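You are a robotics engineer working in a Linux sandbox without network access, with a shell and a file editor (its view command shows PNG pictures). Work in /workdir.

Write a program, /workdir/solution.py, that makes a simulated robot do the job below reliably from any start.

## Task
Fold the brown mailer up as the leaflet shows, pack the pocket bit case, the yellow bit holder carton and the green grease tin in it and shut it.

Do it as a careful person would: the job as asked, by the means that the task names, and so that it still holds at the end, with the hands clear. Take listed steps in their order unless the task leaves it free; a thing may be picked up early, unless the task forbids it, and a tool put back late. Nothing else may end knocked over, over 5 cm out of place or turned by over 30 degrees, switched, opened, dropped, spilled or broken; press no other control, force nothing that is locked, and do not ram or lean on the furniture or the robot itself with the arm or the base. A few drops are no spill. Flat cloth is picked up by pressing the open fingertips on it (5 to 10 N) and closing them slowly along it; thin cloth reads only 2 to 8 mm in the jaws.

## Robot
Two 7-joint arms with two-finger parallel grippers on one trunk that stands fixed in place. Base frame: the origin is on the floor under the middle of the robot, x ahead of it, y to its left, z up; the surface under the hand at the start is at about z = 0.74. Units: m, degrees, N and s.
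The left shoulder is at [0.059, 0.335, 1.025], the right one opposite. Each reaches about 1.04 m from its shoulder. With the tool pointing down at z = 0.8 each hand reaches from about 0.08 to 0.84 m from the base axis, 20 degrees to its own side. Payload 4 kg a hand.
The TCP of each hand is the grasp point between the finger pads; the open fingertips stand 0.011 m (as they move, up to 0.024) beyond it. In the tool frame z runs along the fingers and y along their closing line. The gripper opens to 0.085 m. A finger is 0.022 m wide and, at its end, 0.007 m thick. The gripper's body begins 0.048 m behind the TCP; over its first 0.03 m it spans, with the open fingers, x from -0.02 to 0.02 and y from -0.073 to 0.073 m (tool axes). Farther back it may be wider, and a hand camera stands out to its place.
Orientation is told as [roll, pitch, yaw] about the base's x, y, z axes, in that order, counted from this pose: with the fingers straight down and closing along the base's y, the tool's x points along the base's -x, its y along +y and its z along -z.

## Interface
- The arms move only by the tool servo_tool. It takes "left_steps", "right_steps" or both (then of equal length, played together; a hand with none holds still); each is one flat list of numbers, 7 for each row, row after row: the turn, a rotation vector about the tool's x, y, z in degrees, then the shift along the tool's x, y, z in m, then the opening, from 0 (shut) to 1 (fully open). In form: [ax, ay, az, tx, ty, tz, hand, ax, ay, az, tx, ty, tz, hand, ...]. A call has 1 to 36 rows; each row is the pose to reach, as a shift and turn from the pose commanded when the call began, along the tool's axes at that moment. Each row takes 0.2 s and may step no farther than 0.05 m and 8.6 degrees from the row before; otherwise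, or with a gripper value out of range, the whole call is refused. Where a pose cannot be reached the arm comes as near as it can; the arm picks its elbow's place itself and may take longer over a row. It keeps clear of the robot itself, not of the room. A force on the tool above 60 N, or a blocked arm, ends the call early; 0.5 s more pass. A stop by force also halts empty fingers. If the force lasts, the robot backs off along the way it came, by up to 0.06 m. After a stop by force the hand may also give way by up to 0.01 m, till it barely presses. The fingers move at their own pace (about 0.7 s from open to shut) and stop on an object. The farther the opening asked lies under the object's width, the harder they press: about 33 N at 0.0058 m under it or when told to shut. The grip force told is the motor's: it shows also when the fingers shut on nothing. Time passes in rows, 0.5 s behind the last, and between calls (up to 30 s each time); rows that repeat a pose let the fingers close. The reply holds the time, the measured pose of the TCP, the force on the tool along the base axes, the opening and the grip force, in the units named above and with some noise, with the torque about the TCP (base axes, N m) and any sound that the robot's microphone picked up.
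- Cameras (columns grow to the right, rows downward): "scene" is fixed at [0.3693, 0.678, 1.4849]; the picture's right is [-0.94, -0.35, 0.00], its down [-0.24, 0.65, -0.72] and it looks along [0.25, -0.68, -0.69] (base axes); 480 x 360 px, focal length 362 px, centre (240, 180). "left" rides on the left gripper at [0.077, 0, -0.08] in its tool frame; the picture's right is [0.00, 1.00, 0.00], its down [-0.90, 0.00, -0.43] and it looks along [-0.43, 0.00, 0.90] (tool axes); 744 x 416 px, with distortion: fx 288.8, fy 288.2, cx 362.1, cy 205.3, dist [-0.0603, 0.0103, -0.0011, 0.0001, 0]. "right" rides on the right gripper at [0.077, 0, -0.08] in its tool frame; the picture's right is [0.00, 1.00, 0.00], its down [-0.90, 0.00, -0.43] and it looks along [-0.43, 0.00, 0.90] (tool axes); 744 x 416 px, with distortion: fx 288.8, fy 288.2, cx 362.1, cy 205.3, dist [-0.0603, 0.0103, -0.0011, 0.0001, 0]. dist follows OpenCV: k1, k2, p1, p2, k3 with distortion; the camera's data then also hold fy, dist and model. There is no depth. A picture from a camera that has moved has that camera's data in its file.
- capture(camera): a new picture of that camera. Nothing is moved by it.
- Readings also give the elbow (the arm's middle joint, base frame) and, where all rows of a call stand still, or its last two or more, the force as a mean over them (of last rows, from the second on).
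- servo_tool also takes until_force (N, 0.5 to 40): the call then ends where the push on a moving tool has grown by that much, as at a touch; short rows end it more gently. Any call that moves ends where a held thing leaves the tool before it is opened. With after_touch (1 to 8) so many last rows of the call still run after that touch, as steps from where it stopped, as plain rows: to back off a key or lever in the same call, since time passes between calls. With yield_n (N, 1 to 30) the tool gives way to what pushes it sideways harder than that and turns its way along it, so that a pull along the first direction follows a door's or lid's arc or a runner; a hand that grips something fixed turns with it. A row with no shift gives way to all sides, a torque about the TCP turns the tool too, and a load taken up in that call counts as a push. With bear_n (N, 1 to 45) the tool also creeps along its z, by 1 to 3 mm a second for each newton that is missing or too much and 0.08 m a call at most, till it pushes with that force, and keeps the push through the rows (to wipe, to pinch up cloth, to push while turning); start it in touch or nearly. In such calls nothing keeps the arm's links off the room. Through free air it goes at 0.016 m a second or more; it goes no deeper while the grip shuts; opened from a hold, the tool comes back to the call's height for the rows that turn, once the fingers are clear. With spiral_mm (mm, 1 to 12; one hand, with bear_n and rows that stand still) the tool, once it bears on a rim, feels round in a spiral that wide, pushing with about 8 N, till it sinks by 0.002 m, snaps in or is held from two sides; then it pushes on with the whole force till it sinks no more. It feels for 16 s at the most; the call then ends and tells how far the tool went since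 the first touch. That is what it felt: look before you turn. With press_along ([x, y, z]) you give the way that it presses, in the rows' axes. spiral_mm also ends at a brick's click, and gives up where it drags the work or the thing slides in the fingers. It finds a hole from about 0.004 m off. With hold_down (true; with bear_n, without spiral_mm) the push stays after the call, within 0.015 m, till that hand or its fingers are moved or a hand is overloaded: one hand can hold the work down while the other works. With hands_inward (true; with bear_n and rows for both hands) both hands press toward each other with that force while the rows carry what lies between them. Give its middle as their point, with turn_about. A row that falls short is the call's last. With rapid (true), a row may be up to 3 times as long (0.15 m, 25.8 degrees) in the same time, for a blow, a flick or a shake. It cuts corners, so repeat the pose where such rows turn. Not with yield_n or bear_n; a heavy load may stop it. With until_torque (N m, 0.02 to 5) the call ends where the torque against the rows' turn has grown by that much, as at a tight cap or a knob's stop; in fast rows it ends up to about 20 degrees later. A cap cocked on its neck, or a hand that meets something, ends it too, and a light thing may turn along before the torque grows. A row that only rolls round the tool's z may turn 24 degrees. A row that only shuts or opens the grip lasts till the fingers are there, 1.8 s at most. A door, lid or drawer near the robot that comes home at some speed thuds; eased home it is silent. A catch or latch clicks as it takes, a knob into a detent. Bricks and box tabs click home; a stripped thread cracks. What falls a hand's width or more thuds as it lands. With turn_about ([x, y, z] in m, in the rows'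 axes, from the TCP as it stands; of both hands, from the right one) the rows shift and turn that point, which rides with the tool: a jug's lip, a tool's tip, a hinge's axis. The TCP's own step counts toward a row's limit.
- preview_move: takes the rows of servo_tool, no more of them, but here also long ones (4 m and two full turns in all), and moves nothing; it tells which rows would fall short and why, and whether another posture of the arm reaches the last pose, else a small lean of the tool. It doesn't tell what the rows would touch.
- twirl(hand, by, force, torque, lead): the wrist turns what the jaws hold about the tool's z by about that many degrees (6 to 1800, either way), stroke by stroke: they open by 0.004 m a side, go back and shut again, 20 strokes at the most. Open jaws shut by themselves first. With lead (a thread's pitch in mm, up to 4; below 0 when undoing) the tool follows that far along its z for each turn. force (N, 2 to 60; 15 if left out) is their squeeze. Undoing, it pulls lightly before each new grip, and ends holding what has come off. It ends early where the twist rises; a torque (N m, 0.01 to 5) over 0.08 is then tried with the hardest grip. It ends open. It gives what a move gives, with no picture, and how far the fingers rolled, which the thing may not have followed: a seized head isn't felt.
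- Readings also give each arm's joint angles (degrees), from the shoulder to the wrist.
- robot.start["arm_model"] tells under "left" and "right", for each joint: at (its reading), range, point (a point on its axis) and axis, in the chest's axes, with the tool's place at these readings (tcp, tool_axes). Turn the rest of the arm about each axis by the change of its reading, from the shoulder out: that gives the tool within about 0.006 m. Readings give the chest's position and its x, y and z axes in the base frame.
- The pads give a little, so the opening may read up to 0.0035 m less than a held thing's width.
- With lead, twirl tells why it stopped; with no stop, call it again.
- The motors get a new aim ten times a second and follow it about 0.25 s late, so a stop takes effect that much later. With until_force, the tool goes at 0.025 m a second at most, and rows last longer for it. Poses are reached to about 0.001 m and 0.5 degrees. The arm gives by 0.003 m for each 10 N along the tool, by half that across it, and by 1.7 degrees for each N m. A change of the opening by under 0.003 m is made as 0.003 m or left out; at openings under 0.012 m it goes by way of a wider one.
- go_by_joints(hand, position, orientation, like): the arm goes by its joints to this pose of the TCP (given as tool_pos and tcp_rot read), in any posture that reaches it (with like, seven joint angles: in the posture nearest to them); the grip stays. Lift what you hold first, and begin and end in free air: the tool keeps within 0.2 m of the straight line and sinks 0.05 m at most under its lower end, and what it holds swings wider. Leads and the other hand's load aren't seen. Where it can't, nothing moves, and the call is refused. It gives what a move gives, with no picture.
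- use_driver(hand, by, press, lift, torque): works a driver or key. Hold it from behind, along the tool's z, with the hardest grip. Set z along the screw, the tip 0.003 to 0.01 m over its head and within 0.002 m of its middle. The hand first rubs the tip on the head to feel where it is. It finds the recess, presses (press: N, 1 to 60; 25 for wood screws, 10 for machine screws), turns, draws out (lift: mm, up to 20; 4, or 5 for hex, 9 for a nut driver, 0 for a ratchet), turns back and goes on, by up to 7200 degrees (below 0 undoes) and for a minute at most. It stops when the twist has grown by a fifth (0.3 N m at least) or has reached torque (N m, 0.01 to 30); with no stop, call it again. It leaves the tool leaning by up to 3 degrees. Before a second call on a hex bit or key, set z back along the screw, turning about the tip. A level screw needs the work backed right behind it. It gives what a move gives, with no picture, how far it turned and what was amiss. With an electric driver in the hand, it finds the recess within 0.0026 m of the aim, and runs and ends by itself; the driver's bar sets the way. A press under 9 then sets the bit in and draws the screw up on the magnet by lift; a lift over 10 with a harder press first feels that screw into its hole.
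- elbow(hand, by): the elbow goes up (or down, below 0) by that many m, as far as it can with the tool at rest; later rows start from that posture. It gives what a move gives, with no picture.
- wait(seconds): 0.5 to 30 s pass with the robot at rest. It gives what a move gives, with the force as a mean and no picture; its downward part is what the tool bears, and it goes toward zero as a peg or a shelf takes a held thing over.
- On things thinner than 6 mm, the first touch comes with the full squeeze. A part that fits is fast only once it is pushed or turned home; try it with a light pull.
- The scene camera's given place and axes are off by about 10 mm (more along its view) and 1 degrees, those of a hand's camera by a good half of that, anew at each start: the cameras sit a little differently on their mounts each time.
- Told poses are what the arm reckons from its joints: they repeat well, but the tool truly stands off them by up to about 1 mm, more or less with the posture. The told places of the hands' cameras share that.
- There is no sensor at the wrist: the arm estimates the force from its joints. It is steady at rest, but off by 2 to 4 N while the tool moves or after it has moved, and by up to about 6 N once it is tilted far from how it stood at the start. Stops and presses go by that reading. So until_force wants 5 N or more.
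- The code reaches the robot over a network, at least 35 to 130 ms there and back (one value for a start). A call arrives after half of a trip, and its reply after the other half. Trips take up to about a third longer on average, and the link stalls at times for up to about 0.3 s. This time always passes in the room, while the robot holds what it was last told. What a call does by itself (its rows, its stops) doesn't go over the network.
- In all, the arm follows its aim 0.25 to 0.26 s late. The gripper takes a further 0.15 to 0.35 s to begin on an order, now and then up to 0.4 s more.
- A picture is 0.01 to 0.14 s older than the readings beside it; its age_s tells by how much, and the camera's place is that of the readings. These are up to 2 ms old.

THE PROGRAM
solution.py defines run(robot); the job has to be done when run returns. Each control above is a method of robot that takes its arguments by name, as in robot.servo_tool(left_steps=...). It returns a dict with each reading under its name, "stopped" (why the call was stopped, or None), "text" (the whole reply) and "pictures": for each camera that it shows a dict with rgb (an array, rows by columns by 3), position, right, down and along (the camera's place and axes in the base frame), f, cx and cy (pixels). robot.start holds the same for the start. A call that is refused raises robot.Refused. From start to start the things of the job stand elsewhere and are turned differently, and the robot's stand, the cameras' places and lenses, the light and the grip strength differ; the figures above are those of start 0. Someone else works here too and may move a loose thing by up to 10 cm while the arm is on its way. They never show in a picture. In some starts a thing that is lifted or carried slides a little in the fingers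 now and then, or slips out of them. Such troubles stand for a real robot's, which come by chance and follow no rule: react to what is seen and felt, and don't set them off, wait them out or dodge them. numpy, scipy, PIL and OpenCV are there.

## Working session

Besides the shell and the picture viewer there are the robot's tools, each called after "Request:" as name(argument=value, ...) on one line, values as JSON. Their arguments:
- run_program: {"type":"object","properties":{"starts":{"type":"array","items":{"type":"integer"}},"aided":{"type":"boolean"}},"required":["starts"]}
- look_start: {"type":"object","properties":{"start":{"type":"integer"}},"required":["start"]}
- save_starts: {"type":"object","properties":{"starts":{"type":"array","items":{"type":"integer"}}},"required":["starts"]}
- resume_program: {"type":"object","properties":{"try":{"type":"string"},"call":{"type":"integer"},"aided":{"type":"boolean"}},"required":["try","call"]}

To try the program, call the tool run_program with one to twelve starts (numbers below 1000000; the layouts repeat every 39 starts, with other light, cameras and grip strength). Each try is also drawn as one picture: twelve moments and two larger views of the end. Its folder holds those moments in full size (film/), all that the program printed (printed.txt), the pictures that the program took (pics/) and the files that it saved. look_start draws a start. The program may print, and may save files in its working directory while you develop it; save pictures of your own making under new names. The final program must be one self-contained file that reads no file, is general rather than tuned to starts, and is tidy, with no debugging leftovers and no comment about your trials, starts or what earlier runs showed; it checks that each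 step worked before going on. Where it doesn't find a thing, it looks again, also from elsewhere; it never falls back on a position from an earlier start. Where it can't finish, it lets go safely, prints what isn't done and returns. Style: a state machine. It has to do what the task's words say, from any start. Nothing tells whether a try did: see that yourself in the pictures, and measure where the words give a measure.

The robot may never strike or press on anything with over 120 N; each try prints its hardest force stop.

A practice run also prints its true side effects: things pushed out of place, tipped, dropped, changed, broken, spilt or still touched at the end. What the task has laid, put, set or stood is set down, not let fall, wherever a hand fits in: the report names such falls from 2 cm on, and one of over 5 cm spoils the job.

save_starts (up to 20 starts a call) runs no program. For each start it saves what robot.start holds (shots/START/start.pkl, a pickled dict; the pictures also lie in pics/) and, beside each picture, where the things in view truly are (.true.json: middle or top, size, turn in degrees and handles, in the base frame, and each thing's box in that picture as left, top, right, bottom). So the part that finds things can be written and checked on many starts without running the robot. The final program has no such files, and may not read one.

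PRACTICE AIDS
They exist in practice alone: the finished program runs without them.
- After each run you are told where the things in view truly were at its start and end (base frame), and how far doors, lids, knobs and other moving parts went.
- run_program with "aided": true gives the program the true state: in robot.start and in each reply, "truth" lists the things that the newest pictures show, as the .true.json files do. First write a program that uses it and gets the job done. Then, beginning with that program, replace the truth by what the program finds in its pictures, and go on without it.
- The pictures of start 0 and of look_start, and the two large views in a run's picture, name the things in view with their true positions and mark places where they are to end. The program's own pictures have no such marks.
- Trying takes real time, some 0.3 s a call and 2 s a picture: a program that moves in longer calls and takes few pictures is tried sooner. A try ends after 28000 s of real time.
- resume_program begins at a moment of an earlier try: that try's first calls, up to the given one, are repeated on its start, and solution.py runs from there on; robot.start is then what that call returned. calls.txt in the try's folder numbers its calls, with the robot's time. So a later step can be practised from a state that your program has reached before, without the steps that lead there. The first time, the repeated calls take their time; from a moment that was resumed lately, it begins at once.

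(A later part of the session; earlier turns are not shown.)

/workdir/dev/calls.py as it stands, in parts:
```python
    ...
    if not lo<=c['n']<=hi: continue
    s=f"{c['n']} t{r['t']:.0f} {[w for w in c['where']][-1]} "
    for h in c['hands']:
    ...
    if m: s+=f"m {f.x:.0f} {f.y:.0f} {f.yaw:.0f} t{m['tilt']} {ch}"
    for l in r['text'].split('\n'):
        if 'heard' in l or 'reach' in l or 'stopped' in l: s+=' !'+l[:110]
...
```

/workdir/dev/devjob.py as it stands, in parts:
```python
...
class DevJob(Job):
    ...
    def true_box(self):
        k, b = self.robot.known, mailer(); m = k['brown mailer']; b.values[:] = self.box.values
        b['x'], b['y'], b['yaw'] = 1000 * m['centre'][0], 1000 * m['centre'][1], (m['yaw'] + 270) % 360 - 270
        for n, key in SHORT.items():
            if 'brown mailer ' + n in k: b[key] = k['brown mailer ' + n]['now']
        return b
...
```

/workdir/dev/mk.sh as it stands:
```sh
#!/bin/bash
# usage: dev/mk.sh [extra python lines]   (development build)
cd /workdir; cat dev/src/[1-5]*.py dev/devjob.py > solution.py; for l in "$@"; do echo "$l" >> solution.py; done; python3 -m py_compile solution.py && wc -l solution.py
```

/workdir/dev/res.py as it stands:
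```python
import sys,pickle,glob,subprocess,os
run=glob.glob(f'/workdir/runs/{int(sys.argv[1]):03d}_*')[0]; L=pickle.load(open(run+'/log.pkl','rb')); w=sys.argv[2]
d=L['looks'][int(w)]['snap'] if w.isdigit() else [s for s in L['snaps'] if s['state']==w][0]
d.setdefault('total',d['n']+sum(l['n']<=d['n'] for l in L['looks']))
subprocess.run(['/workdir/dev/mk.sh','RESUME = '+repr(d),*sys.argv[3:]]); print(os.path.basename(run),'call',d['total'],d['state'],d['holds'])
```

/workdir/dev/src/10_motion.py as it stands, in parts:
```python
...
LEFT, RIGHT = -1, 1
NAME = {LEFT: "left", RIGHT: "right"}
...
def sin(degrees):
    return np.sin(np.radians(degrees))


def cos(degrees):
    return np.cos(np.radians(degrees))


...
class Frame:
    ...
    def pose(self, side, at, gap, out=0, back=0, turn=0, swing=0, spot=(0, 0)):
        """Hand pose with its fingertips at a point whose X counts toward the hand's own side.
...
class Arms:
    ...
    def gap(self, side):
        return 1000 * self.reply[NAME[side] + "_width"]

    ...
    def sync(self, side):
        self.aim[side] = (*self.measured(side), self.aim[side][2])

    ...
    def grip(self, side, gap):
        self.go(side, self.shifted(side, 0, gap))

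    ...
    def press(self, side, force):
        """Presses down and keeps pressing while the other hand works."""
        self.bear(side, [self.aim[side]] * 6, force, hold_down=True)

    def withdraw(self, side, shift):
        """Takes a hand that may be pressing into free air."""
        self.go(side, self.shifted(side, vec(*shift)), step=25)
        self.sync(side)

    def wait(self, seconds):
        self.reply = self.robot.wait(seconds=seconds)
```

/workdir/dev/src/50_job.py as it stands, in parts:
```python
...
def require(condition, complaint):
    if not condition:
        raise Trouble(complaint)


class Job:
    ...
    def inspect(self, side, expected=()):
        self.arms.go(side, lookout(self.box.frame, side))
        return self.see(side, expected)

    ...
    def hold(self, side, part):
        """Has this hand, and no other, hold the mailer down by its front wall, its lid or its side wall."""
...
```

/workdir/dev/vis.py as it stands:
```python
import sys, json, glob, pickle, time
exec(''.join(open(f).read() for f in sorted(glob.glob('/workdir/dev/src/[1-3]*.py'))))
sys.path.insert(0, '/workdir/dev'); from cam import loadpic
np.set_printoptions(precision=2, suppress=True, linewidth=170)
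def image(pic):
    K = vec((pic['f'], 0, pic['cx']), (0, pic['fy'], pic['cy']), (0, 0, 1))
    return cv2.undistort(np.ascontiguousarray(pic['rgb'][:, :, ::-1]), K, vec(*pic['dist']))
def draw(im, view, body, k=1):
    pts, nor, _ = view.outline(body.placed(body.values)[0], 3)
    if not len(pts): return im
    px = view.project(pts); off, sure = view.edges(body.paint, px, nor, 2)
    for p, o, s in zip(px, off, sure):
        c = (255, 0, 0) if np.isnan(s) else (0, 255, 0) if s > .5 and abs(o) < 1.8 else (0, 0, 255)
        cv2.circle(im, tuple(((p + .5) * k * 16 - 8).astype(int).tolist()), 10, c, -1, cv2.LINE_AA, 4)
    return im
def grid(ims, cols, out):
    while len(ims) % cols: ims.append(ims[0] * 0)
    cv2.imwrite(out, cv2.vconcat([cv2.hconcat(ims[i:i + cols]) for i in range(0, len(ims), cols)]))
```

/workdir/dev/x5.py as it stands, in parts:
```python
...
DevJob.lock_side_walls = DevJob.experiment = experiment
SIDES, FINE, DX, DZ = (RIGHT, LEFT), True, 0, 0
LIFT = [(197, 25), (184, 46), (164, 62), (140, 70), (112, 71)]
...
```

Request:
resume_program(try="038_start3", call=182, aided=true)

```text
start 3: the program ran to its end; ended at 484 s after 78 calls; force stops 0; side effects: mailer right front ear is still touched; picture: runs/039_start3/film.png
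truly, at the start (base frame, m): brown mailer middle [0.6, 0.086, 0.741], turned -82.0 degrees; pocket bit case middle [0.603, 0.362, 0.748], turned -171.0 degrees; brown mailer inside top [0.604, 0.087, 0.743], turned -82.0 degrees; yellow bit holder carton middle [0.787, -0.091, 0.748], turned 10.0 degrees; green grease tin middle [0.511, -0.199, 0.748], turned -178.0 degrees; brown mailer right inner wall middle [0.625, -0.104, 0.741], turned to -0.0 degrees (shut 90.0, open 0.0); brown mailer right front ear middle [0.537, -0.041, 0.741], turned to -0.0 degrees (shut 90.0, open 0.0); brown mailer left inner wall middle [0.574, 0.276, 0.741], turned to -0.0 degrees (shut 90.0, open 0.0); brown mailer right wall top middle [0.621, -0.072, 0.741], turned to -0.0 degrees (shut 90.0, open 0.0); brown mailer left wall top middle [0.578, 0.244, 0.741], turned to -0.0 degrees (shut 90.0, open 0.0); brown mailer right outer wall middle [0.617, -0.04, 0.741], turned to -0.0 degrees (shut 90.0, open 0.0); brown mailer left outer wall middle [0.583, 0.212, 0.741], turned to -0.0 degrees (shut 90.0, open 0.0); brown mailer left front ear middle [0.506, 0.192, 0.741], turned to -0.0 degrees (shut 90.0, open 0.0); brown mailer left back ear middle [0.662, 0.213, 0.741], turned to 0.0 degrees (shut 90.0, open 0.0); brown mailer right back ear middle [0.694, -0.02, 0.741], turned to 0.0 degrees (shut 90.0, open 0.0); brown mailer front wall middle [0.52, 0.075, 0.741], turned to 0.0 degrees (shut 90.0, open 0.0)
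truly, at the end (base frame, m): brown mailer middle [0.544, -0.005, 0.742], turned -88.0 degrees; pocket bit case middle [0.603, 0.362, 0.748], turned -171.0 degrees; brown mailer inside top [0.548, -0.005, 0.743], turned -88.0 degrees; yellow bit holder carton middle [0.735, -0.223, 0.748], turned 11.0 degrees; green grease tin middle [0.613, -0.268, 0.748], turned -178.0 degrees; brown mailer right front ear middle [0.519, -0.101, 0.768], turned to 88.1 degrees (shut 90.0, open 0.0); brown mailer right outer wall middle [0.547, -0.128, 0.757], turned to 31.3 degrees (shut 90.0, open 0.0); brown mailer right back ear middle [0.582, -0.102, 0.773], turned to 80.6 degrees (shut 90.0, open 0.0); brown mailer right inner wall middle [0.548, -0.156, 0.803], turned to 63.7 degrees (shut 90.0, open 0.0); brown mailer right wall top middle [0.548, -0.156, 0.773], turned to 0.4 degrees (shut 90.0, open 0.0); brown mailer left inner wall middle [0.539, 0.141, 0.805], turned to 69.4 degrees (shut 90.0, open 0.0); brown mailer front wall middle [0.494, -0.006, 0.77], turned to 92.7 degrees (shut 90.0, open 0.0); brown mailer right lid wing middle [0.618, -0.111, 0.848], turned to 0.0 degrees (shut 90.0, open 0.0); brown mailer left wall top middle [0.539, 0.145, 0.776], turned to 0.8 degrees (shut 90.0, open 0.0); brown mailer left lid wing middle [0.611, 0.105, 0.848], turned to 0.7 degrees (shut 90.0, open 0.0); brown mailer left front ear middle [0.513, 0.09, 0.768], turned to 88.2 degrees (shut 90.0, open 0.0)
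truly, parts that move: brown mailer right inner wall turns from 90 (shut) to 0 (open) degrees: -0 at the start, -0 to 116.4 on the way, 63.7 at the end; brown mailer right front ear turns from 90 (shut) to 0 (open) degrees: -0 at the start, -0 to 94.8 on the way, 88.1 at the end; brown mailer left inner wall turns from 90 (shut) to 0 (open) degrees: -0 at the start, -0 to 121.5 on the way, 69.4 at the end; brown mailer right wall top turns from 90 (shut) to 0 (open) degrees: -0 at the start, -0 to 13.9 on the way, 0.4 at the end; brown mailer left wall top turns from 90 (shut) to 0 (open) degrees: -0 at the start, -0 to 13 on the way, 0.8 at the end; brown mailer right outer wall turns from 90 (shut) to 0 (open) degrees: -0 at the start, -0 to 75 on the way, 31.3 at the end; brown mailer left outer wall turns from 90 (shut) to 0 (open) degrees: -0 at the start, -0 to 75.1 on the way, 33.7 at the end; brown mailer left front ear turns from 90 (shut) to 0 (open) degrees: -0 at the start, -0 to 88.9 on the way, 88.2 at the end
DONE
cpu 1
```

```bash
cd /workdir; python3 dev/calls.py 39 140 182 | cut -c1-150
```

```text
146 t358 inspect:615 r[216 -41 184] g40.2 F[0 1 0] m 545 -8 -91 t0 F89 B90 lfe84 lbe82 li27
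147 t361 experiment:1146 r[204 -14 6] g0.0 F[1 2 0] m 545 -8 -91 t0 rfe84 rbe81 ro3 rt2 ri26
148 t362 experiment:1147 r[196 -14 24] g0.0 F[2 2 0] m 545 -9 -91 t0 ro8 rt4 ri31
149 t363 experiment:1147 r[183 -14 45] g0.0 F[1 1 -1] m 545 -9 -91 t0 ro18 rt7 ri38
150 t365 experiment:1147 r[163 -14 61] g0.0 F[3 1 -1] m 545 -9 -91 t0 L2 ro28 rt10 ri47
151 t366 experiment:1147 r[139 -14 70] g0.0 F[4 1 0] m 545 -9 -91 t0 rbe84 ro38 rt14 ri59
152 t367 experiment:1147 r[112 -14 71] g0.0 F[2 1 2] m 545 -9 -91 t0 rbe86 ro54 ri81
153 t369 experiment:1147 r[98 -14 71] g0.0 F[2 2 2] m 545 -9 -91 t0 rfe87 ro64 ri87
154 t370 experiment:1147 r[91 -14 71] g0.0 F[1 0 2] m 545 -9 -91 t0 rbe88 ro70 rt11
155 t371 experiment:1147 r[85 -14 67] g0.0 F[2 0 1] m 545 -9 -91 t0 ro74 ri95
156 t373 experiment:1147 r[80 -14 60] g0.0 F[2 -1 2] m 545 -9 -91 t0 ri107
157 t374 experiment:1147 r[76 -14 55] g0.0 F[3 -1 7] m 545 -9 -91 t0 rfe91 ri110
158 t379 experiment:1147 m 545 -9 -91 t0 
159 t380 experiment:1147 r[79 -14 65] g0.0 F[2 0 1] m 545 -9 -91 t0 rfe87 ro67 rt7 ri102
160 t382 experiment:1147 r[97 -14 82] g20.3 F[1 1 0] m 545 -9 -91 t0 rfe85 rbe85 ro45 ri94
161 t383 experiment:1147 r[91 -14 69] g41.0 F[6 0 6] m 545 -9 -91 t0 rfe92 rbe90 ro39 ri116
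162 t385 experiment:1147 r[84 -13 53] g48.8 F[4 1 3] m 545 -8 -91 t0 rfe90 rbe86 ro50 ri113
163 t387 experiment:1147 r[84 -13 41] g45.2 F[4 0 6] m 545 -8 -91 t0 rfe95 rbe88 ro56
164 t389 experiment:1147 r[86 -13 35] g40.2 F[3 0 8] m 545 -8 -91 t0 
165 t390 experiment:1147 r[89 -13 30] g36.7 F[0 1 9] m 545 -8 -91 t0 rfe93 rbe86 ro54
166 t391 experiment:1147 r[90 -13 30] g37.1 F[-2 1 7] m 545 -8 -91 t0 rfe85
167 t393 experiment:1148 r[89 -13 29] g37.1 F[-4 2 6] m 545 -9 -91 t0 ro52
168 t394 experiment:1150 m 545 -9 -91 t0 
169 t395 experiment:1150 m 545 -9 -91 t0 
170 t396 experiment:1150 m 545 -9 -91 t0 
171 t397 experiment:1150 m 545 -9 -91 t0 
172 t398 experiment:1150 m 545 -9 -91 t0 
173 t400 experiment:1150 m 545 -9 -91 t0 
174 t406 experiment:1151 r[90 -13 31] g34.7 F[0 0 2] m 545 -9 -91 t0 ro50
175 t407 experiment:1152 r[93 -15 73] g33.5 F[2 0 0] m 545 -9 -91 t0 ro44 rt4 ri91 !stopped in row 2 (right hand): the held thing left the tool; the c
176 t410 experiment:1152 r[94 -14 64] g0.0 F[1 1 0] m 545 -9 -91 t0 rbe84 ro33 rt6 ri108
177 t411 experiment:1153 r[92 -11 48] g0.0 F[0 2 12] m 545 -9 -91 t0 F92 rbe82 ro25 rt0 ri67
178 t412 experiment:1153 r[94 -11 67] g0.0 F[1 0 -1] m 544 -9 -92 t0 F89 rfe83 ro28
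179 t414 experiment:1154 r[129 -42 120] g0.0 F[1 -1 -1] m 544 -9 -92 t0 
180 t415 release:660 l[-77 51 103] g40.2 F[3 -1 -2] m 544 -9 -91 t0 B83
181 t417 release:661 l[-171 53 158] g40.2 F[0 0 0] m 543 -8 -90 t0 ro31
182 t418 release:662 l[-215 -43 185] g40.2 F[2 -2 -1] m 543 -8 -90 t0 
```

```bash
cd /workdir; python3 - <<'E'
import re
s=open('dev/x5.py').read()
s=re.sub(r'LIFT = .*','LIFT = [(200, 22), (190, 50), (170, 77), (140, 97), (110, 104), (80, 102), (120, 100, 0, 55), (160, 82, 0, 60), (168, 65, 0, 60), (150, 40, 0, 60), (135, 50, 0, 60), (120, 62, 0, 60), (104, 69, 0, 55)]',s)
s=re.sub(r'CREASE = .*','CREASE = [(98, 71, 0, 50), (92, 71, 0, 42), (86, 67, 0, 28), (81, 60, 0, 12), (77, 52, 0, 0)]',s)
s=s.replace('(RIGHT, LEFT), True','(RIGHT,), True')
open('dev/x5.py','w').write(s)
E
python3 dev/res.py 38 1 "$(cat dev/x5.py)"
```

```text
1161 solution.py
038_start3 call 182 experiment {-1: 'lid'}
```

Request:
resume_program(try="038_start3", call=182, aided=true)

```text
start 3: the program ran to its end; ended at 414 s after 37 calls; force stops 0; side effects: mailer lid is still touched; mailer left dust is still touched; mailer right inner is still touched; picture: runs/040_start3/film.png
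truly, at the start (base frame, m): brown mailer middle [0.6, 0.086, 0.741], turned -82.0 degrees; pocket bit case middle [0.603, 0.362, 0.748], turned -171.0 degrees; brown mailer inside top [0.604, 0.087, 0.743], turned -82.0 degrees; yellow bit holder carton middle [0.787, -0.091, 0.748], turned 10.0 degrees; green grease tin middle [0.511, -0.199, 0.748], turned -178.0 degrees; brown mailer right inner wall middle [0.625, -0.104, 0.741], turned to -0.0 degrees (shut 90.0, open 0.0); brown mailer right front ear middle [0.537, -0.041, 0.741], turned to -0.0 degrees (shut 90.0, open 0.0); brown mailer left inner wall middle [0.574, 0.276, 0.741], turned to -0.0 degrees (shut 90.0, open 0.0); brown mailer right wall top middle [0.621, -0.072, 0.741], turned to -0.0 degrees (shut 90.0, open 0.0); brown mailer left wall top middle [0.578, 0.244, 0.741], turned to -0.0 degrees (shut 90.0, open 0.0); brown mailer right outer wall middle [0.617, -0.04, 0.741], turned to -0.0 degrees (shut 90.0, open 0.0); brown mailer left outer wall middle [0.583, 0.212, 0.741], turned to -0.0 degrees (shut 90.0, open 0.0); brown mailer left front ear middle [0.506, 0.192, 0.741], turned to -0.0 degrees (shut 90.0, open 0.0); brown mailer left back ear middle [0.662, 0.213, 0.741], turned to 0.0 degrees (shut 90.0, open 0.0); brown mailer right back ear middle [0.694, -0.02, 0.741], turned to 0.0 degrees (shut 90.0, open 0.0); brown mailer front wall middle [0.52, 0.075, 0.741], turned to 0.0 degrees (shut 90.0, open 0.0)
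truly, at the end (base frame, m): brown mailer middle [0.527, -0.084, 0.788], turned -87.0 degrees; pocket bit case middle [0.603, 0.362, 0.748], turned -171.0 degrees; brown mailer inside top [0.531, -0.083, 0.789], turned -87.0 degrees; yellow bit holder carton middle [0.735, -0.223, 0.748], turned 11.0 degrees; green grease tin middle [0.613, -0.268, 0.748], turned -178.0 degrees; brown mailer left lid wing middle [0.582, 0.065, 0.84], turned to -5.7 degrees (shut 90.0, open 0.0); brown mailer right wall top middle [0.526, -0.147, 0.885], turned to 52.9 degrees (shut 90.0, open 0.0); brown mailer right inner wall middle [0.527, -0.136, 0.859], turned to 88.8 degrees (shut 90.0, open 0.0); brown mailer right front ear middle [0.5, -0.159, 0.852], turned to 89.2 degrees (shut 90.0, open 0.0); brown mailer right outer wall middle [0.529, -0.161, 0.858], turned to 86.2 degrees (shut 90.0, open 0.0); brown mailer right back ear middle [0.561, -0.154, 0.859], turned to 88.4 degrees (shut 90.0, open 0.0); brown mailer front wall middle [0.474, -0.075, 0.81], turned to 90.5 degrees (shut 90.0, open 0.0); brown mailer right lid wing middle [0.589, -0.129, 0.935], turned to 0.0 degrees (shut 90.0, open 0.0); brown mailer left back ear middle [0.553, 0.02, 0.774], turned to 81.3 degrees (shut 90.0, open 0.0); brown mailer lid middle [0.585, -0.032, 0.887], turned to -1.3 degrees (shut 90.0, open 0.0); brown mailer tuck flap middle [0.59, 0.001, 0.955], turned to 1.3 degrees (shut 90.0, open 0.0)
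truly, parts that move: brown mailer right inner wall turns from 90 (shut) to 0 (open) degrees: -0 at the start, -0 to 116.2 on the way, 88.8 at the end; brown mailer right front ear turns from 90 (shut) to 0 (open) degrees: -0 at the start, -0 to 114.9 on the way, 89.2 at the end; brown mailer left inner wall turns from 90 (shut) to 0 (open) degrees: -0 at the start, -0 to 27 on the way, 27 at the end; brown mailer right wall top turns from 90 (shut) to 0 (open) degrees: -0 at the start, -0 to 81.9 on the way, 52.9 at the end; brown mailer left wall top turns from 90 (shut) to 0 (open) degrees: -0 at the start, -0 to 0.1 on the way, 0.1 at the end; brown mailer right outer wall turns from 90 (shut) to 0 (open) degrees: -0 at the start, -0 to 90.5 on the way, 86.2 at the end; brown mailer left outer wall turns from 90 (shut) to 0 (open) degrees: -0 at the start, -0 to -0 on the way, 0 at the end; brown mailer left front ear turns from 90 (shut) to 0 (open) degrees: -0 at the start, -0 to 83.6 on the way, 83.6 at the end
DONE
cpu 0
```

```bash
cd /workdir; python3 dev/calls.py 40 140 200 | cut -c1-150 | sed 's/experiment://'
```

```text
146 t358 inspect:615 r[216 -41 184] g40.2 F[0 1 0] m 545 -8 -91 t0 F89 B90 lfe84 lbe82 li27
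147 t361 1146 r[204 -14 6] g0.0 F[1 2 0] m 545 -8 -91 t0 rfe84 rbe81 ro3 rt2 ri26
148 t362 1147 r[199 -14 21] g0.0 F[2 2 0] m 545 -9 -91 t0 ro7 rt4 ri30
149 t363 1147 r[189 -15 49] g0.0 F[1 1 -1] m 545 -8 -91 t0 ro15 rt8 ri39
150 t365 1147 r[170 -14 76] g0.0 F[2 1 -1] m 545 -8 -91 t0 L2 ro28 ri42
151 t366 1147 r[139 -14 96] g0.0 F[0 2 -2] m 545 -8 -91 t0 rbe85 ro46 ri44
152 t368 1147 r[110 -14 104] g0.0 F[1 1 -1] m 545 -8 -91 t0 rfe86 rbe87 ro62
153 t369 1147 r[79 -14 102] g0.0 F[1 2 0] m 545 -9 -91 t0 rfe88 ro79
154 t371 1147 r[119 -14 100] g0.0 F[-1 2 0] m 545 -9 -91 t0 rfe86 ro64 rt5 ri34
155 t372 1147 r[159 -14 81] g0.0 F[1 1 1] m 545 -9 -91 t0 rbe85 ro45 rt2 ri26
156 t373 1147 r[167 -14 64] g0.0 F[0 2 1] m 545 -9 -91 t0 ro38
157 t375 1147 r[149 -15 39] g0.0 F[-2 2 0] m 545 -9 -91 t0 ro43
158 t376 1147 r[133 -14 49] g0.0 F[0 1 0] m 545 -9 -91 t0 rbe87 ro59 ri24
159 t377 1147 r[119 -13 62] g0.0 F[1 2 0] m 545 -9 -91 t0 rfe88 ro74
160 t378 1147 r[103 -14 69] g0.0 F[2 2 1] m 545 -9 -91 t0 rbe89 ro86
161 t379 1147 r[96 -12 71] g0.0 F[2 0 1] m 545 -9 -92 t0 rfe90 ro90 rt4
162 t381 1147 r[93 -12 71] g0.0 F[5 1 2] m 545 -9 -92 t0 rt11 ri36
163 t382 1147 r[88 -11 69] g0.0 F[7 1 4] m 545 -9 -92 t0 rt30 ri39
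164 t384 1147 r[79 -12 63] g0.0 F[2 0 3] m 545 -9 -92 t0 rt62 ri37
165 t385 1147 r[74 -13 54] g0.0 F[0 0 2] m 545 -9 -92 t0 rt82 ri39
166 t390 1147 m 545 -9 -92 t0 
167 t391 1147 r[78 -12 66] g0.0 F[1 -1 1] m 545 -9 -92 t0 rfe88 ro78 rt64 ri33
168 t392 1147 r[97 -13 82] g20.3 F[0 1 -1] m 545 -9 -92 t0 rfe86 rbe87 ro59 rt54 ri29
169 t394 1147 r[90 -12 69] g41.3 F[4 0 6] m 545 -9 -92 t0 rfe94 rbe89 ro55 rt79 ri37
170 t396 1147 r[82 -12 54] g48.8 F[3 1 4] m 545 -9 -92 t0 rfe87 ro67 ri32
171 t398 1147 r[77 -12 46] g42.5 F[-2 0 12] m 545 -9 -92 t0 rfe109 ro77 rt63 ri54
172 t399 1147 r[73 -12 44] g31.6 F[-8 -1 22] m 545 -10 -91 t0 F92 rfe115 ro84 rt31 ri91
173 t400 1147 r[72 -12 43] g25.4 F[-10 -1 29] m 545 -13 -91 t0 rfe112 rt20 ri104
174 t401 1147 r[72 -13 40] g17.5 F[-12 0 25] m 545 -15 -90 t0 rfe98 rt15 ri115
175 t404 1148 r[69 -13 41] g11.7 F[-3 -2 7] m 545 -15 -90 t0 rfe89 rt33 ri99 !stopped in row 6 (right hand): the held thing left the tool; 
176 t404 1148 r[77 -14 24] g0.0 F[-12 4 2] m 543 -20 -89 t0 lw-2 ro90 rt61 ri116
177 t407 1151 r[62 -13 27] g27.7 F[-13 3 -1] m 542 -23 -89 t1 lw-4 ri114
178 t410 1152 r[63 -14 63] g0.0 F[-1 0 5] m 541 -43 -87 t13 B83 L7 rt70 ri97
179 t412 1153 r[71 -14 42] g0.0 F[-2 0 4] m 541 -34 -87 t6 rt73 ri100
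180 t413 1153 r[63 -13 64] g0.0 F[-4 0 -4] m 540 -41 -88 t12 rt66
181 t414 1154 r[39 -27 124] g0.0 F[-23 12 -2] m 527 -84 -87 t26 F90 L-1 lw-6 ro86 rt53 ri89
```

```bash
cd /workdir; cat > dev/x5.py <<'E'
def experiment(self):
    arms = self.arms
    for side in SIDES:
        self.hold(-side, "side" if self.locked else "lid"); box = self.inspect(side)
        DX, DZ = OFF[side]
        def finger(x, z, out=46, gap=0): return box.pose(side, (x + DX, -14, z + DZ * (z > 10)), gap, out=out, spot=(0, gap / 2))
        def astride(z, gap): return box.pose(side, (94.9 + DX, -14, z), gap)
        def go(path, step, fine=True):
            if fine:
                for p in path: arms.go(side, finger(*p), step=step)
            else: arms.go(side, *[finger(*p) for p in path], step=step)
        arms.go(side, box.pose(side, (290, -14, 90), 0, out=30), finger(240, 30), finger(235, 8), finger(205, 8))
        go(LIFT, 12, False); go(CREASE, 3); arms.wait(4); go(BACK, 10, False); go(ROLL, 5)
        arms.go(side, *[astride(24, 0)] * 6)
        for _ in range(6):
            if arms.gap(side) > 10.5: arms.wait(0.5)
        arms.grip(side, 30)
        arms.go(side, astride(75, 30), *[astride(75, 0)] * 4, astride(64, 0))
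        arms.press(side, 18); arms.withdraw(side, (0, 0, 30))
        arms.go(side, box.pose(side, (130, -45, 120), 0, out=15))
        self.locked.append(side)
DevJob.lock_side_walls = DevJob.experiment = experiment
SIDES, OFF = (RIGHT, LEFT), {RIGHT: (0, 0), LEFT: (0, 0)}
LIFT = [(200, 22), (190, 50), (170, 77), (140, 97), (110, 104), (80, 102), (120, 100, 55), (160, 82, 60), (168, 65, 60), (150, 40, 60), (135, 50, 60), (120, 62, 60), (104, 69, 55), (98, 71, 50)]
CREASE = [(92, 71, 42), (86, 67, 28), (81, 60, 8), (77, 51, -8), (77, 42, -20)]
BACK = [(77, 52, -8), (82, 66, 10), (105, 76, 35), (135, 65, 55), (150, 38, 55), (125, 47, 55, 30), (101, 47, 50, 50)]
ROLL = [(101, 44, 25, 46), (101, 38, 10, 38), (101, 30, 0, 27), (101, 24, 0, 18)]
E
python3 dev/res.py 38 1 "$(cat dev/x5.py)"
```

```text
1162 solution.py
038_start3 call 182 experiment {-1: 'lid'}
```

Request:
resume_program(try="038_start3", call=182, aided=true)

```text
start 3: the program ran to its end; ended at 425 s after 36 calls; force stops 0; side effects: mailer right front ear is still touched; mailer right inner is still touched; mailer front is still touched; picture: runs/041_start3/film.png
truly, at the start (base frame, m): brown mailer middle [0.6, 0.086, 0.741], turned -82.0 degrees; pocket bit case middle [0.603, 0.362, 0.748], turned -171.0 degrees; brown mailer inside top [0.604, 0.087, 0.743], turned -82.0 degrees; yellow bit holder carton middle [0.787, -0.091, 0.748], turned 10.0 degrees; green grease tin middle [0.511, -0.199, 0.748], turned -178.0 degrees; brown mailer right inner wall middle [0.625, -0.104, 0.741], turned to -0.0 degrees (shut 90.0, open 0.0); brown mailer right front ear middle [0.537, -0.041, 0.741], turned to -0.0 degrees (shut 90.0, open 0.0); brown mailer left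 inner wall middle [0.574, 0.276, 0.741], turned to -0.0 degrees (shut 90.0, open 0.0); brown mailer right wall top middle [0.621, -0.072, 0.741], turned to -0.0 degrees (shut 90.0, open 0.0); brown mailer left wall top middle [0.578, 0.244, 0.741], turned to -0.0 degrees (shut 90.0, open 0.0); brown mailer right outer wall middle [0.617, -0.04, 0.741], turned to -0.0 degrees (shut 90.0, open 0.0); brown mailer left outer wall middle [0.583, 0.212, 0.741], turned to -0.0 degrees (shut 90.0, open 0.0); brown mailer left front ear middle [0.506, 0.192, 0.741], turned to -0.0 degrees (shut 90.0, open 0.0); brown mailer left back ear middle [0.662, 0.213, 0.741], turned to 0.0 degrees (shut 90.0, open 0.0); brown mailer right back ear middle [0.694, -0.02, 0.741], turned to 0.0 degrees (shut 90.0, open 0.0); brown mailer front wall middle [0.52, 0.075, 0.741], turned to 0.0 degrees (shut 90.0, open 0.0)
truly, at the end (base frame, m): brown mailer middle [0.558, 0.021, 0.764], turned -87.0 degrees; pocket bit case middle [0.603, 0.362, 0.748], turned -171.0 degrees; brown mailer inside top [0.562, 0.021, 0.765], turned -87.0 degrees; yellow bit holder carton middle [0.735, -0.223, 0.748], turned 11.0 degrees; green grease tin middle [0.613, -0.268, 0.748], turned -178.0 degrees; brown mailer right front ear middle [0.532, -0.089, 0.768], turned to 64.3 degrees (shut 90.0, open 0.0); brown mailer right inner wall middle [0.566, -0.113, 0.77], turned to 13.0 degrees (shut 90.0, open 0.0); brown mailer right outer wall middle [0.565, -0.104, 0.741], turned to 13.2 degrees (shut 90.0, open 0.0); brown mailer right wall top middle [0.567, -0.131, 0.745], turned to 113.5 degrees (shut 90.0, open 0.0); brown mailer right back ear middle [0.6, -0.082, 0.772], turned to 75.3 degrees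 (shut 90.0, open 0.0); brown mailer front wall middle [0.505, 0.011, 0.792], turned to 87.2 degrees (shut 90.0, open 0.0); brown mailer right lid wing middle [0.637, -0.104, 0.843], turned to 0.0 degrees (shut 90.0, open 0.0); brown mailer back wall middle [0.616, 0.018, 0.792], turned to 78.4 degrees (shut 90.0, open 0.0); brown mailer lid middle [0.631, 0.001, 0.867], turned to 1.0 degrees (shut 90.0, open 0.0); brown mailer left front ear middle [0.522, 0.108, 0.814], turned to 83.5 degrees (shut 90.0, open 0.0); brown mailer left outer wall middle [0.551, 0.145, 0.793], turned to -0.3 degrees (shut 90.0, open 0.0)
truly, parts that move: brown mailer right inner wall turns from 90 (shut) to 0 (open) degrees: -0 at the start, -0 to 68.9 on the way, 13 at the end; brown mailer right front ear turns from 90 (shut) to 0 (open) degrees: -0 at the start, -0 to 90.2 on the way, 64.3 at the end; brown mailer left inner wall turns from 90 (shut) to 0 (open) degrees: -0 at the start, -0 to 27 on the way, 26.9 at the end; brown mailer right wall top turns from 90 (shut) to 0 (open) degrees: -0 at the start, -0 to 113.5 on the way, 113.5 at the end; brown mailer left wall top turns from 90 (shut) to 0 (open) degrees: -0 at the start, -0 to 0.1 on the way, 0.1 at the end; brown mailer right outer wall turns from 90 (shut) to 0 (open) degrees: -0 at the start, -0 to 90.5 on the way, 13.2 at the end; brown mailer left outer wall turns from 90 (shut) to 0 (open) degrees: -0 at the start, -0.3 to 0.1 on the way, -0.3 at the end; brown mailer left front ear turns from 90 (shut) to 0 (open) degrees: -0 at the start, -0 to 83.6 on the way, 83.5 at the end
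FAIL experiment n 179 Trouble("the fingers have missed the mailer's side") ['experiment:1139', 'hold:655', 'require:580']
cpu 1
```

```bash
cd /workdir; python3 dev/calls.py 41 148 200 | cut -c1-150 | sed 's/experiment://'
```

```text
148 t369 1148 r[112 -13 65] g0.0 F[2 3 1] m 545 -8 -92 t0 L2 rfe88 rbe89 ro81 ri24
149 t370 1148 r[98 -12 71] g0.0 F[1 1 2] m 545 -8 -92 t0 rfe90 ro90 rt4 ri26
150 t371 1148 r[94 -12 70] g0.0 F[5 0 1] m 545 -8 -92 t0 rt10 ri35
151 t373 1148 r[90 -12 69] g0.0 F[9 -1 6] m 545 -8 -92 t0 rt27 ri39
152 t374 1148 r[80 -12 63] g0.0 F[1 0 4] m 545 -8 -92 t0 rt58
153 t376 1148 r[76 -12 53] g0.0 F[1 -2 3] m 545 -8 -92 t0 rt82
154 t377 1148 r[76 -12 45] g0.0 F[0 -1 2] m 545 -8 -92 t0 ro87 rt86 ri49
155 t382 1148 m 545 -8 -92 t0 rt88
156 t388 1148 r[84 -13 65] g50.3 F[2 2 0] m 545 -9 -92 t0 F87 ro89 rt50 ri25
157 t390 1148 r[79 -12 54] g45.6 F[3 0 -1] m 545 -9 -92 t0 rt60 ri28
158 t391 1148 r[82 -13 42] g36.3 F[3 -1 1] m 545 -9 -92 t0 rt81 ri37
159 t393 1148 r[86 -14 31] g27.7 F[1 -1 1] m 545 -9 -91 t0 rt99 ri46
160 t394 1148 r[90 -14 27] g21.1 F[2 -3 8] m 545 -9 -91 t0 ri60
161 t396 1149 r[91 -14 27] g19.9 F[1 -2 7] m 545 -9 -91 t0 rt97 ri64
162 t397 1151 m 545 -9 -91 t0 
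163 t398 1151 m 545 -9 -91 t0 rt95 ri66
164 t399 1151 m 545 -9 -91 t0 
165 t400 1151 m 545 -9 -91 t0 ri68
166 t402 1151 m 545 -9 -91 t0 
167 t403 1151 m 545 -9 -91 t0 rt93
168 t404 1152 r[91 -12 29] g30.0 F[0 -1 0] m 545 -9 -92 t0 rt90 ri62
169 t408 1153 r[92 -14 64] g0.0 F[1 0 0] m 545 -10 -91 t0 rfe85 rbe86 ro50 rt69 ri47
170 t409 1154 r[91 -14 60] g0.0 F[2 -3 19] m 545 -10 -91 t0 rfe90 rt66 ri53
171 t410 1154 r[93 -14 80] g0.0 F[2 0 -1] m 545 -10 -91 t0 rfe85 rt58 ri40
172 t412 1155 r[127 -44 120] g0.0 F[2 -1 -1] m 545 -10 -91 t0 rt56
173 t413 release:660 l[-78 49 102] g40.2 F[2 -1 -2] m 545 -10 -91 t0 
174 t415 release:661 l[-173 53 157] g40.2 F[4 -1 -1] m 544 -9 -90 t0 rbe81
175 t416 release:662 l[-216 -44 185] g40.2 F[1 -1 -1] m 544 -9 -90 t0 
176 t418 inspect:615 r[214 -44 185] g41.0 F[2 1 0] m 544 -9 -90 t0 
177 t422 hold:651 r[123 -27 32] g41.3 F[-1 2 2] m 557 22 -86 t7 B79 rfe72 rbe74 ro10 rt78 ri52
178 t424 hold:652 r[123 -25 33] g31.2 F[-1 2 4] m 558 21 -87 t13 rfe65 ro13 rt108 ri20
179 t425 hold:654 r[123 -25 33] g30.8 F[0 -1 10] m 558 21 -87 t13 rt113 ri13
```

```bash
cd /workdir; python3 - <<'E'
import re
s=open('dev/x5.py').read()
s=re.sub(r'ROLL = .*','ROLL = [(101, 44, 25, 46), (101, 32, 10, 42), (101, 19, 0, 35), (101, 21, 0, 27), (101, 25, 0, 19), (100.5, 29, 0, 13)]',s)
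s=s.replace("arms.go(side, *[astride(24, 0)] * 6)","arms.go(side, *[astride(29, 0)] * 6)").replace("arms.wait(4)","arms.wait(1)")
s=s.replace("        self.locked.append(side)","        require(arms.clicks > len(self.locked), 'no click'); self.locked.append(side)")
open('dev/x5.py','w').write(s)
E
python3 dev/res.py 38 1 "$(cat dev/x5.py)"
```

```text
1162 solution.py
038_start3 call 182 experiment {-1: 'lid'}
```

Request:
resume_program(try="038_start3", call=182, aided=true)

```text
start 3: the program ran to its end; ended at 407 s after 24 calls; force stops 0; side effects: mailer lid is still touched; mailer left dust is still touched; picture: runs/042_start3/film.png
truly, at the start (base frame, m): brown mailer middle [0.6, 0.086, 0.741], turned -82.0 degrees; pocket bit case middle [0.603, 0.362, 0.748], turned -171.0 degrees; brown mailer inside top [0.604, 0.087, 0.743], turned -82.0 degrees; yellow bit holder carton middle [0.787, -0.091, 0.748], turned 10.0 degrees; green grease tin middle [0.511, -0.199, 0.748], turned -178.0 degrees; brown mailer right inner wall middle [0.625, -0.104, 0.741], turned to -0.0 degrees (shut 90.0, open 0.0); brown mailer right front ear middle [0.537, -0.041, 0.741], turned to -0.0 degrees (shut 90.0, open 0.0); brown mailer left inner wall middle [0.574, 0.276, 0.741], turned to -0.0 degrees (shut 90.0, open 0.0); brown mailer right wall top middle [0.621, -0.072, 0.741], turned to -0.0 degrees (shut 90.0, open 0.0); brown mailer left wall top middle [0.578, 0.244, 0.741], turned to -0.0 degrees (shut 90.0, open 0.0); brown mailer right outer wall middle [0.617, -0.04, 0.741], turned to -0.0 degrees (shut 90.0, open 0.0); brown mailer left outer wall middle [0.583, 0.212, 0.741], turned to -0.0 degrees (shut 90.0, open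 0.0); brown mailer left front ear middle [0.506, 0.192, 0.741], turned to -0.0 degrees (shut 90.0, open 0.0); brown mailer left back ear middle [0.662, 0.213, 0.741], turned to 0.0 degrees (shut 90.0, open 0.0); brown mailer right back ear middle [0.694, -0.02, 0.741], turned to 0.0 degrees (shut 90.0, open 0.0); brown mailer front wall middle [0.52, 0.075, 0.741], turned to 0.0 degrees (shut 90.0, open 0.0)
truly, at the end (base frame, m): brown mailer middle [0.545, -0.01, 0.742], turned -91.0 degrees; pocket bit case middle [0.603, 0.362, 0.748], turned -171.0 degrees; brown mailer inside top [0.549, -0.01, 0.743], turned -91.0 degrees; yellow bit holder carton middle [0.735, -0.223, 0.748], turned 11.0 degrees; green grease tin middle [0.613, -0.268, 0.748], turned -178.0 degrees; brown mailer left lid wing middle [0.597, 0.097, 0.85], turned to -0.0 degrees (shut 90.0, open 0.0); brown mailer left back ear middle [0.576, 0.088, 0.769], turned to 81.6 degrees (shut 90.0, open 0.0); brown mailer lid middle [0.595, -0.011, 0.85], turned to 1.2 degrees (shut 90.0, open 0.0); brown mailer right wall top middle [0.543, -0.105, 0.801], turned to 69.8 degrees (shut 90.0, open 0.0); brown mailer right lid wing middle [0.592, -0.119, 0.85], turned to 0.0 degrees (shut 90.0, open 0.0); brown mailer tuck flap middle [0.592, -0.011, 0.925], turned to 1.3 degrees (shut 90.0, open 0.0); brown mailer right front ear middle [0.512, -0.104, 0.77], turned to 89.5 degrees (shut 90.0, open 0.0); brown mailer left front ear middle [0.516, 0.088, 0.77], turned to 83.6 degrees (shut 90.0, open 0.0); brown mailer right inner wall middle [0.543, -0.101, 0.774], turned to 108.3 degrees (shut 90.0, open 0.0); brown mailer right outer wall middle [0.542, -0.108, 0.771], turned to 89.8 degrees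 (shut 90.0, open 0.0); brown mailer left outer wall middle [0.547, 0.117, 0.742], turned to 0.8 degrees (shut 90.0, open 0.0)
truly, parts that move: brown mailer right inner wall turns from 90 (shut) to 0 (open) degrees: -0 at the start, -0 to 110.3 on the way, 108.3 at the end; brown mailer right front ear turns from 90 (shut) to 0 (open) degrees: -0 at the start, -0 to 90.2 on the way, 89.5 at the end; brown mailer left inner wall turns from 90 (shut) to 0 (open) degrees: -0 at the start, -0 to 27 on the way, 27 at the end; brown mailer right wall top turns from 90 (shut) to 0 (open) degrees: -0 at the start, -0 to 98.1 on the way, 69.8 at the end; brown mailer left wall top turns from 90 (shut) to 0 (open) degrees: -0 at the start, -0 to 0.1 on the way, 0.1 at the end; brown mailer right outer wall turns from 90 (shut) to 0 (open) degrees: -0 at the start, -0 to 90.5 on the way, 89.8 at the end; brown mailer left outer wall turns from 90 (shut) to 0 (open) degrees: -0 at the start, -0 to 0.8 on the way, 0.8 at the end; brown mailer left front ear turns from 90 (shut) to 0 (open) degrees: -0 at the start, -0 to 83.6 on the way, 83.6 at the end
FAIL experiment n 168 Trouble('no click') ['experiment:1156', 'require:580']
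cpu 0
```

```bash
cd /workdir; python3 dev/calls.py 42 153 220 | cut -c1-130 | sed 's/experiment://'
```

```text
153 t377 1148 r[76 -13 52] g0.0 F[1 0 2] m 545 -8 -92 t0 ro86 rt84 ri40
154 t378 1148 r[75 -13 43] g0.0 F[0 0 4] m 545 -8 -92 t0 ro88 rt87 ri52
155 t380 1148 m 545 -8 -92 t0 
156 t386 1148 r[84 -13 64] g49.9 F[2 0 -1] m 545 -10 -92 t0 F87 rt48 ri26
157 t388 1148 r[79 -12 53] g46.0 F[1 0 0] m 544 -9 -92 t0 rt61 ri31
158 t389 1148 r[79 -13 35] g40.6 F[3 -1 0] m 545 -9 -92 t0 ro90 rt83 ri41
159 t391 1148 r[83 -12 18] g34.7 F[4 -2 1] m 544 -9 -92 t0 rt98 ri50
160 t393 1148 r[88 -14 20] g25.7 F[4 -3 2] m 545 -9 -91 t0 ri58
161 t394 1148 r[90 -12 22] g20.7 F[2 -1 -3] m 544 -9 -92 t1 rt90 ri74
162 t396 1148 r[92 -13 27] g16.8 F[4 -2 -2] m 544 -11 -91 t2 rt78 ri90
163 t397 1149 r[95 -13 26] g9.7 F[6 -2 -2] m 544 -10 -91 t2 rt70 ri110
164 t399 1152 r[92 -13 28] g30.4 F[1 -1 -1] m 544 -10 -91 t1 
165 t402 1153 r[92 -13 62] g0.0 F[2 0 1] m 544 -10 -91 t0 
166 t404 1154 r[92 -13 62] g0.0 F[5 -5 19] m 545 -10 -91 t0 
167 t405 1154 r[93 -14 82] g0.0 F[1 0 -1] m 545 -10 -91 t0 ri108
168 t407 1155 r[127 -45 119] g0.0 F[1 0 -1] m 545 -10 -91 t0 
```

```bash
cd /workdir; tail -5 runs/042_start3/calls.txt; cat > dev/x6.py <<'E'
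def experiment(self):
    arms, side = self.arms, RIGHT
    for s in NAME: arms.sync(s)
    arms.aim[side] = (*arms.aim[side][:2], 0)
    for f in (24, 30, 36, 44):
        arms.press(side, f)
        if arms.clicks: break
    arms.withdraw(side, (0, 0, 30))
DevJob.lock_side_walls = DevJob.experiment = experiment
E
python3 dev/res.py 38 1 "$(cat dev/x6.py)"
```

```text
202 398.6 s servo_tool
203 402.2 s servo_tool
204 404.0 s servo_tool
205 405.1 s servo_tool
206 406.8 s servo_tool
1144 solution.py
038_start3 call 182 experiment {-1: 'lid'}
```

Request:
resume_program(try="042_start3", call=204, aided=true)

```text
start 3: the program ran to its end; ended at 412 s after 5 calls; force stops 0; side effects: mailer lid is still touched; mailer left dust is still touched; picture: runs/043_start3/film.png
truly, at the start (base frame, m): brown mailer middle [0.6, 0.086, 0.741], turned -82.0 degrees; pocket bit case middle [0.603, 0.362, 0.748], turned -171.0 degrees; brown mailer inside top [0.604, 0.087, 0.743], turned -82.0 degrees; yellow bit holder carton middle [0.787, -0.091, 0.748], turned 10.0 degrees; green grease tin middle [0.511, -0.199, 0.748], turned -178.0 degrees; brown mailer right inner wall middle [0.625, -0.104, 0.741], turned to -0.0 degrees (shut 90.0, open 0.0); brown mailer right front ear middle [0.537, -0.041, 0.741], turned to -0.0 degrees (shut 90.0, open 0.0); brown mailer left inner wall middle [0.574, 0.276, 0.741], turned to -0.0 degrees (shut 90.0, open 0.0); brown mailer right wall top middle [0.621, -0.072, 0.741], turned to -0.0 degrees (shut 90.0, open 0.0); brown mailer left wall top middle [0.578, 0.244, 0.741], turned to -0.0 degrees (shut 90.0, open 0.0); brown mailer right outer wall middle [0.617, -0.04, 0.741], turned to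 -0.0 degrees (shut 90.0, open 0.0); brown mailer left outer wall middle [0.583, 0.212, 0.741], turned to -0.0 degrees (shut 90.0, open 0.0); brown mailer left front ear middle [0.506, 0.192, 0.741], turned to -0.0 degrees (shut 90.0, open 0.0); brown mailer left back ear middle [0.662, 0.213, 0.741], turned to 0.0 degrees (shut 90.0, open 0.0); brown mailer right back ear middle [0.694, -0.02, 0.741], turned to 0.0 degrees (shut 90.0, open 0.0); brown mailer front wall middle [0.52, 0.075, 0.741], turned to 0.0 degrees (shut 90.0, open 0.0)
truly, at the end (base frame, m): brown mailer middle [0.545, -0.01, 0.742], turned -91.0 degrees; pocket bit case middle [0.603, 0.362, 0.748], turned -171.0 degrees; brown mailer inside top [0.549, -0.01, 0.743], turned -91.0 degrees; yellow bit holder carton middle [0.735, -0.223, 0.748], turned 11.0 degrees; green grease tin middle [0.613, -0.268, 0.748], turned -178.0 degrees; brown mailer left lid wing middle [0.597, 0.097, 0.85], turned to -0.1 degrees (shut 90.0, open 0.0); brown mailer right wall top middle [0.543, -0.105, 0.801], turned to 70.1 degrees (shut 90.0, open 0.0); brown mailer right inner wall middle [0.543, -0.101, 0.774], turned to 107.8 degrees (shut 90.0, open 0.0); brown mailer right outer wall middle [0.543, -0.108, 0.771], turned to 89.8 degrees (shut 90.0, open 0.0); brown mailer right front ear middle [0.513, -0.104, 0.77], turned to 89.5 degrees (shut 90.0, open 0.0); brown mailer right lid wing middle [0.593, -0.119, 0.85], turned to 0.0 degrees (shut 90.0, open 0.0); brown mailer right back ear middle [0.572, -0.106, 0.769], turned to 89.5 degrees (shut 90.0, open 0.0); brown mailer left back ear middle [0.576, 0.088, 0.769], turned to 81.6 degrees (shut 90.0, open 0.0); brown mailer lid middle [0.595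, -0.011, 0.849], turned to 1.1 degrees (shut 90.0, open 0.0); brown mailer tuck flap middle [0.592, -0.011, 0.925], turned to 1.3 degrees (shut 90.0, open 0.0); brown mailer front wall middle [0.492, -0.009, 0.77], turned to 87.3 degrees (shut 90.0, open 0.0)
truly, parts that move: brown mailer right inner wall turns from 90 (shut) to 0 (open) degrees: -0 at the start, -0 to 110.3 on the way, 107.8 at the end; brown mailer right front ear turns from 90 (shut) to 0 (open) degrees: -0 at the start, -0 to 90.2 on the way, 89.5 at the end; brown mailer left inner wall turns from 90 (shut) to 0 (open) degrees: -0 at the start, -0 to 27 on the way, 27 at the end; brown mailer right wall top turns from 90 (shut) to 0 (open) degrees: -0 at the start, -0 to 98.1 on the way, 70.1 at the end; brown mailer left wall top turns from 90 (shut) to 0 (open) degrees: -0 at the start, -0 to 0.1 on the way, 0.1 at the end; brown mailer right outer wall turns from 90 (shut) to 0 (open) degrees: -0 at the start, -0 to 90.5 on the way, 89.8 at the end; brown mailer left outer wall turns from 90 (shut) to 0 (open) degrees: -0 at the start, -0 to -0 on the way, 0 at the end; brown mailer left front ear turns from 90 (shut) to 0 (open) degrees: -0 at the start, -0 to 83.6 on the way, 83.6 at the end
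DONE
cpu 0
```

```bash
cd /workdir; python3 dev/calls.py 43 0 220 | cut -c1-130 | sed 's/experiment://'
```

```text
146 t406 1141 r[92 -13 62] g0.0 F[5 -5 24] m 545 -10 -91 t0 F87 lbe82 rfe90 rbe90 ro90 rt70 ri108
147 t408 1141 r[92 -13 61] g0.0 F[6 -7 29] m 545 -10 -91 t0 
148 t410 1141 r[92 -13 61] g0.0 F[7 -9 36] m 545 -10 -91 t0 
149 t411 1141 r[92 -13 61] g0.0 F[8 -11 44] m 545 -10 -91 t0 
150 t412 1143 r[93 -13 67] g0.0 F[2 0 0] m 545 -10 -91 t0 
```

```bash
cd /workdir; cat > dev/x6.py <<'E'
def experiment(self):
    arms, side = self.arms, RIGHT
    for s in NAME: arms.sync(s)
    arms.aim[side] = (*arms.aim[side][:2], 0)
    self.box.values[:] = self.true_box().values; box = self.box.frame
    def astride(z, gap): return box.pose(side, (94.9, -14, z), gap)
    arms.withdraw(side, (0, 0, 15))
    arms.go(side, *[astride(75, 24)] * 3, astride(32, 24)); arms.go(side, *[astride(32, 0)] * 5)
    for z in range(29, 8, -3): arms.go(side, astride(z, 0), step=1.5)
    arms.grip(side, 20)
    arms.go(side, astride(75, 30), *[astride(75, 0)] * 4, astride(64, 0))
    for f in (15, 24, 36):
        if arms.clicks: break
        arms.press(side, f)
    arms.withdraw(side, (0, 0, 30))
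DevJob.lock_side_walls = DevJob.experiment = experiment
E
python3 - <<'E'
s=open('/workdir/dev/calls.py').read()
s=s.replace("    for l in r['text']","""    for w in ('right','left'):
        if w[0].upper() in mode:
            o,t,i=(k[f'brown mailer {w} {p}']['now'] for p in ('outer wall','wall top','inner wall'))
            s+=f" [{o:.1f} {t:.1f} {i:.1f} tab {98.3+58*cos(o)+6.8*cos(o+t)+58.4*cos(o+t+i):.1f} {1.4+58*sin(o)+6.8*sin(o+t)+58.4*sin(o+t+i):.1f}]"
    for l in r['text']""")
s=s.replace("{[w for w in c['where']][-1]}","{c['where'][-1].split(':')[0][:5]}:{c['where'][-1].split(':')[1]}").replace("l[:110]","l[:70]")
open('/workdir/dev/calls.py','w').write(s)
E
python3 dev/res.py 38 1 "$(cat dev/x6.py)"
```

```text
1151 solution.py
038_start3 call 182 experiment {-1: 'lid'}
```

Request:
resume_program(try="042_start3", call=204, aided=true)

```text
start 3: the program ran to its end; ended at 422 s after 13 calls; force stops 0; side effects: mailer lid is still touched; mailer left dust is still touched; picture: runs/044_start3/film.png
truly, at the start (base frame, m): brown mailer middle [0.6, 0.086, 0.741], turned -82.0 degrees; pocket bit case middle [0.603, 0.362, 0.748], turned -171.0 degrees; brown mailer inside top [0.604, 0.087, 0.743], turned -82.0 degrees; yellow bit holder carton middle [0.787, -0.091, 0.748], turned 10.0 degrees; green grease tin middle [0.511, -0.199, 0.748], turned -178.0 degrees; brown mailer right inner wall middle [0.625, -0.104, 0.741], turned to -0.0 degrees (shut 90.0, open 0.0); brown mailer right front ear middle [0.537, -0.041, 0.741], turned to -0.0 degrees (shut 90.0, open 0.0); brown mailer left inner wall middle [0.574, 0.276, 0.741], turned to -0.0 degrees (shut 90.0, open 0.0); brown mailer right wall top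 middle [0.621, -0.072, 0.741], turned to -0.0 degrees (shut 90.0, open 0.0); brown mailer left wall top middle [0.578, 0.244, 0.741], turned to -0.0 degrees (shut 90.0, open 0.0); brown mailer right outer wall middle [0.617, -0.04, 0.741], turned to -0.0 degrees (shut 90.0, open 0.0); brown mailer left outer wall middle [0.583, 0.212, 0.741], turned to -0.0 degrees (shut 90.0, open 0.0); brown mailer left front ear middle [0.506, 0.192, 0.741], turned to -0.0 degrees (shut 90.0, open 0.0); brown mailer left back ear middle [0.662, 0.213, 0.741], turned to 0.0 degrees (shut 90.0, open 0.0); brown mailer right back ear middle [0.694, -0.02, 0.741], turned to 0.0 degrees (shut 90.0, open 0.0); brown mailer front wall middle [0.52, 0.075, 0.741], turned to 0.0 degrees (shut 90.0, open 0.0)
truly, at the end (base frame, m): brown mailer middle [0.545, -0.01, 0.742], turned -91.0 degrees; pocket bit case middle [0.603, 0.362, 0.748], turned -171.0 degrees; brown mailer inside top [0.549, -0.01, 0.743], turned -91.0 degrees; yellow bit holder carton middle [0.735, -0.223, 0.748], turned 11.0 degrees; green grease tin middle [0.613, -0.268, 0.748], turned -178.0 degrees; brown mailer left lid wing middle [0.597, 0.097, 0.85], turned to -0.0 degrees (shut 90.0, open 0.0); brown mailer right wall top middle [0.543, -0.105, 0.8], turned to 86.0 degrees (shut 90.0, open 0.0); brown mailer right lid wing middle [0.593, -0.119, 0.85], turned to 0.0 degrees (shut 90.0, open 0.0); brown mailer right inner wall middle [0.543, -0.101, 0.772], turned to 93.3 degrees (shut 90.0, open 0.0); brown mailer right outer wall middle [0.543, -0.108, 0.771], turned to 89.5 degrees (shut 90.0, open 0.0); brown mailer right front ear middle [0.513, -0.104, 0.77], turned to 89.4 degrees (shut 90.0, open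 0.0); brown mailer left back ear middle [0.576, 0.088, 0.769], turned to 81.6 degrees (shut 90.0, open 0.0); brown mailer lid middle [0.595, -0.011, 0.849], turned to 1.1 degrees (shut 90.0, open 0.0); brown mailer right back ear middle [0.572, -0.105, 0.769], turned to 89.4 degrees (shut 90.0, open 0.0); brown mailer tuck flap middle [0.592, -0.011, 0.925], turned to 1.3 degrees (shut 90.0, open 0.0); brown mailer left front ear middle [0.517, 0.088, 0.77], turned to 83.6 degrees (shut 90.0, open 0.0)
truly, parts that move: brown mailer right inner wall turns from 90 (shut) to 0 (open) degrees: -0 at the start, -0 to 109.3 on the way, 93.3 at the end; brown mailer right front ear turns from 90 (shut) to 0 (open) degrees: -0 at the start, -0 to 90 on the way, 89.4 at the end; brown mailer left inner wall turns from 90 (shut) to 0 (open) degrees: -0 at the start, -0 to -0 on the way, -0 at the end; brown mailer right wall top turns from 90 (shut) to 0 (open) degrees: -0 at the start, -0 to 86.4 on the way, 86 at the end; brown mailer left wall top turns from 90 (shut) to 0 (open) degrees: -0 at the start, -0 to -0 on the way, -0 at the end; brown mailer right outer wall turns from 90 (shut) to 0 (open) degrees: -0 at the start, -0 to 90.4 on the way, 89.5 at the end; brown mailer left outer wall turns from 90 (shut) to 0 (open) degrees: -0 at the start, -0 to -0 on the way, -0 at the end; brown mailer left front ear turns from 90 (shut) to 0 (open) degrees: -0 at the start, -0 to 83.6 on the way, 83.6 at the end
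DONE
cpu 0
```

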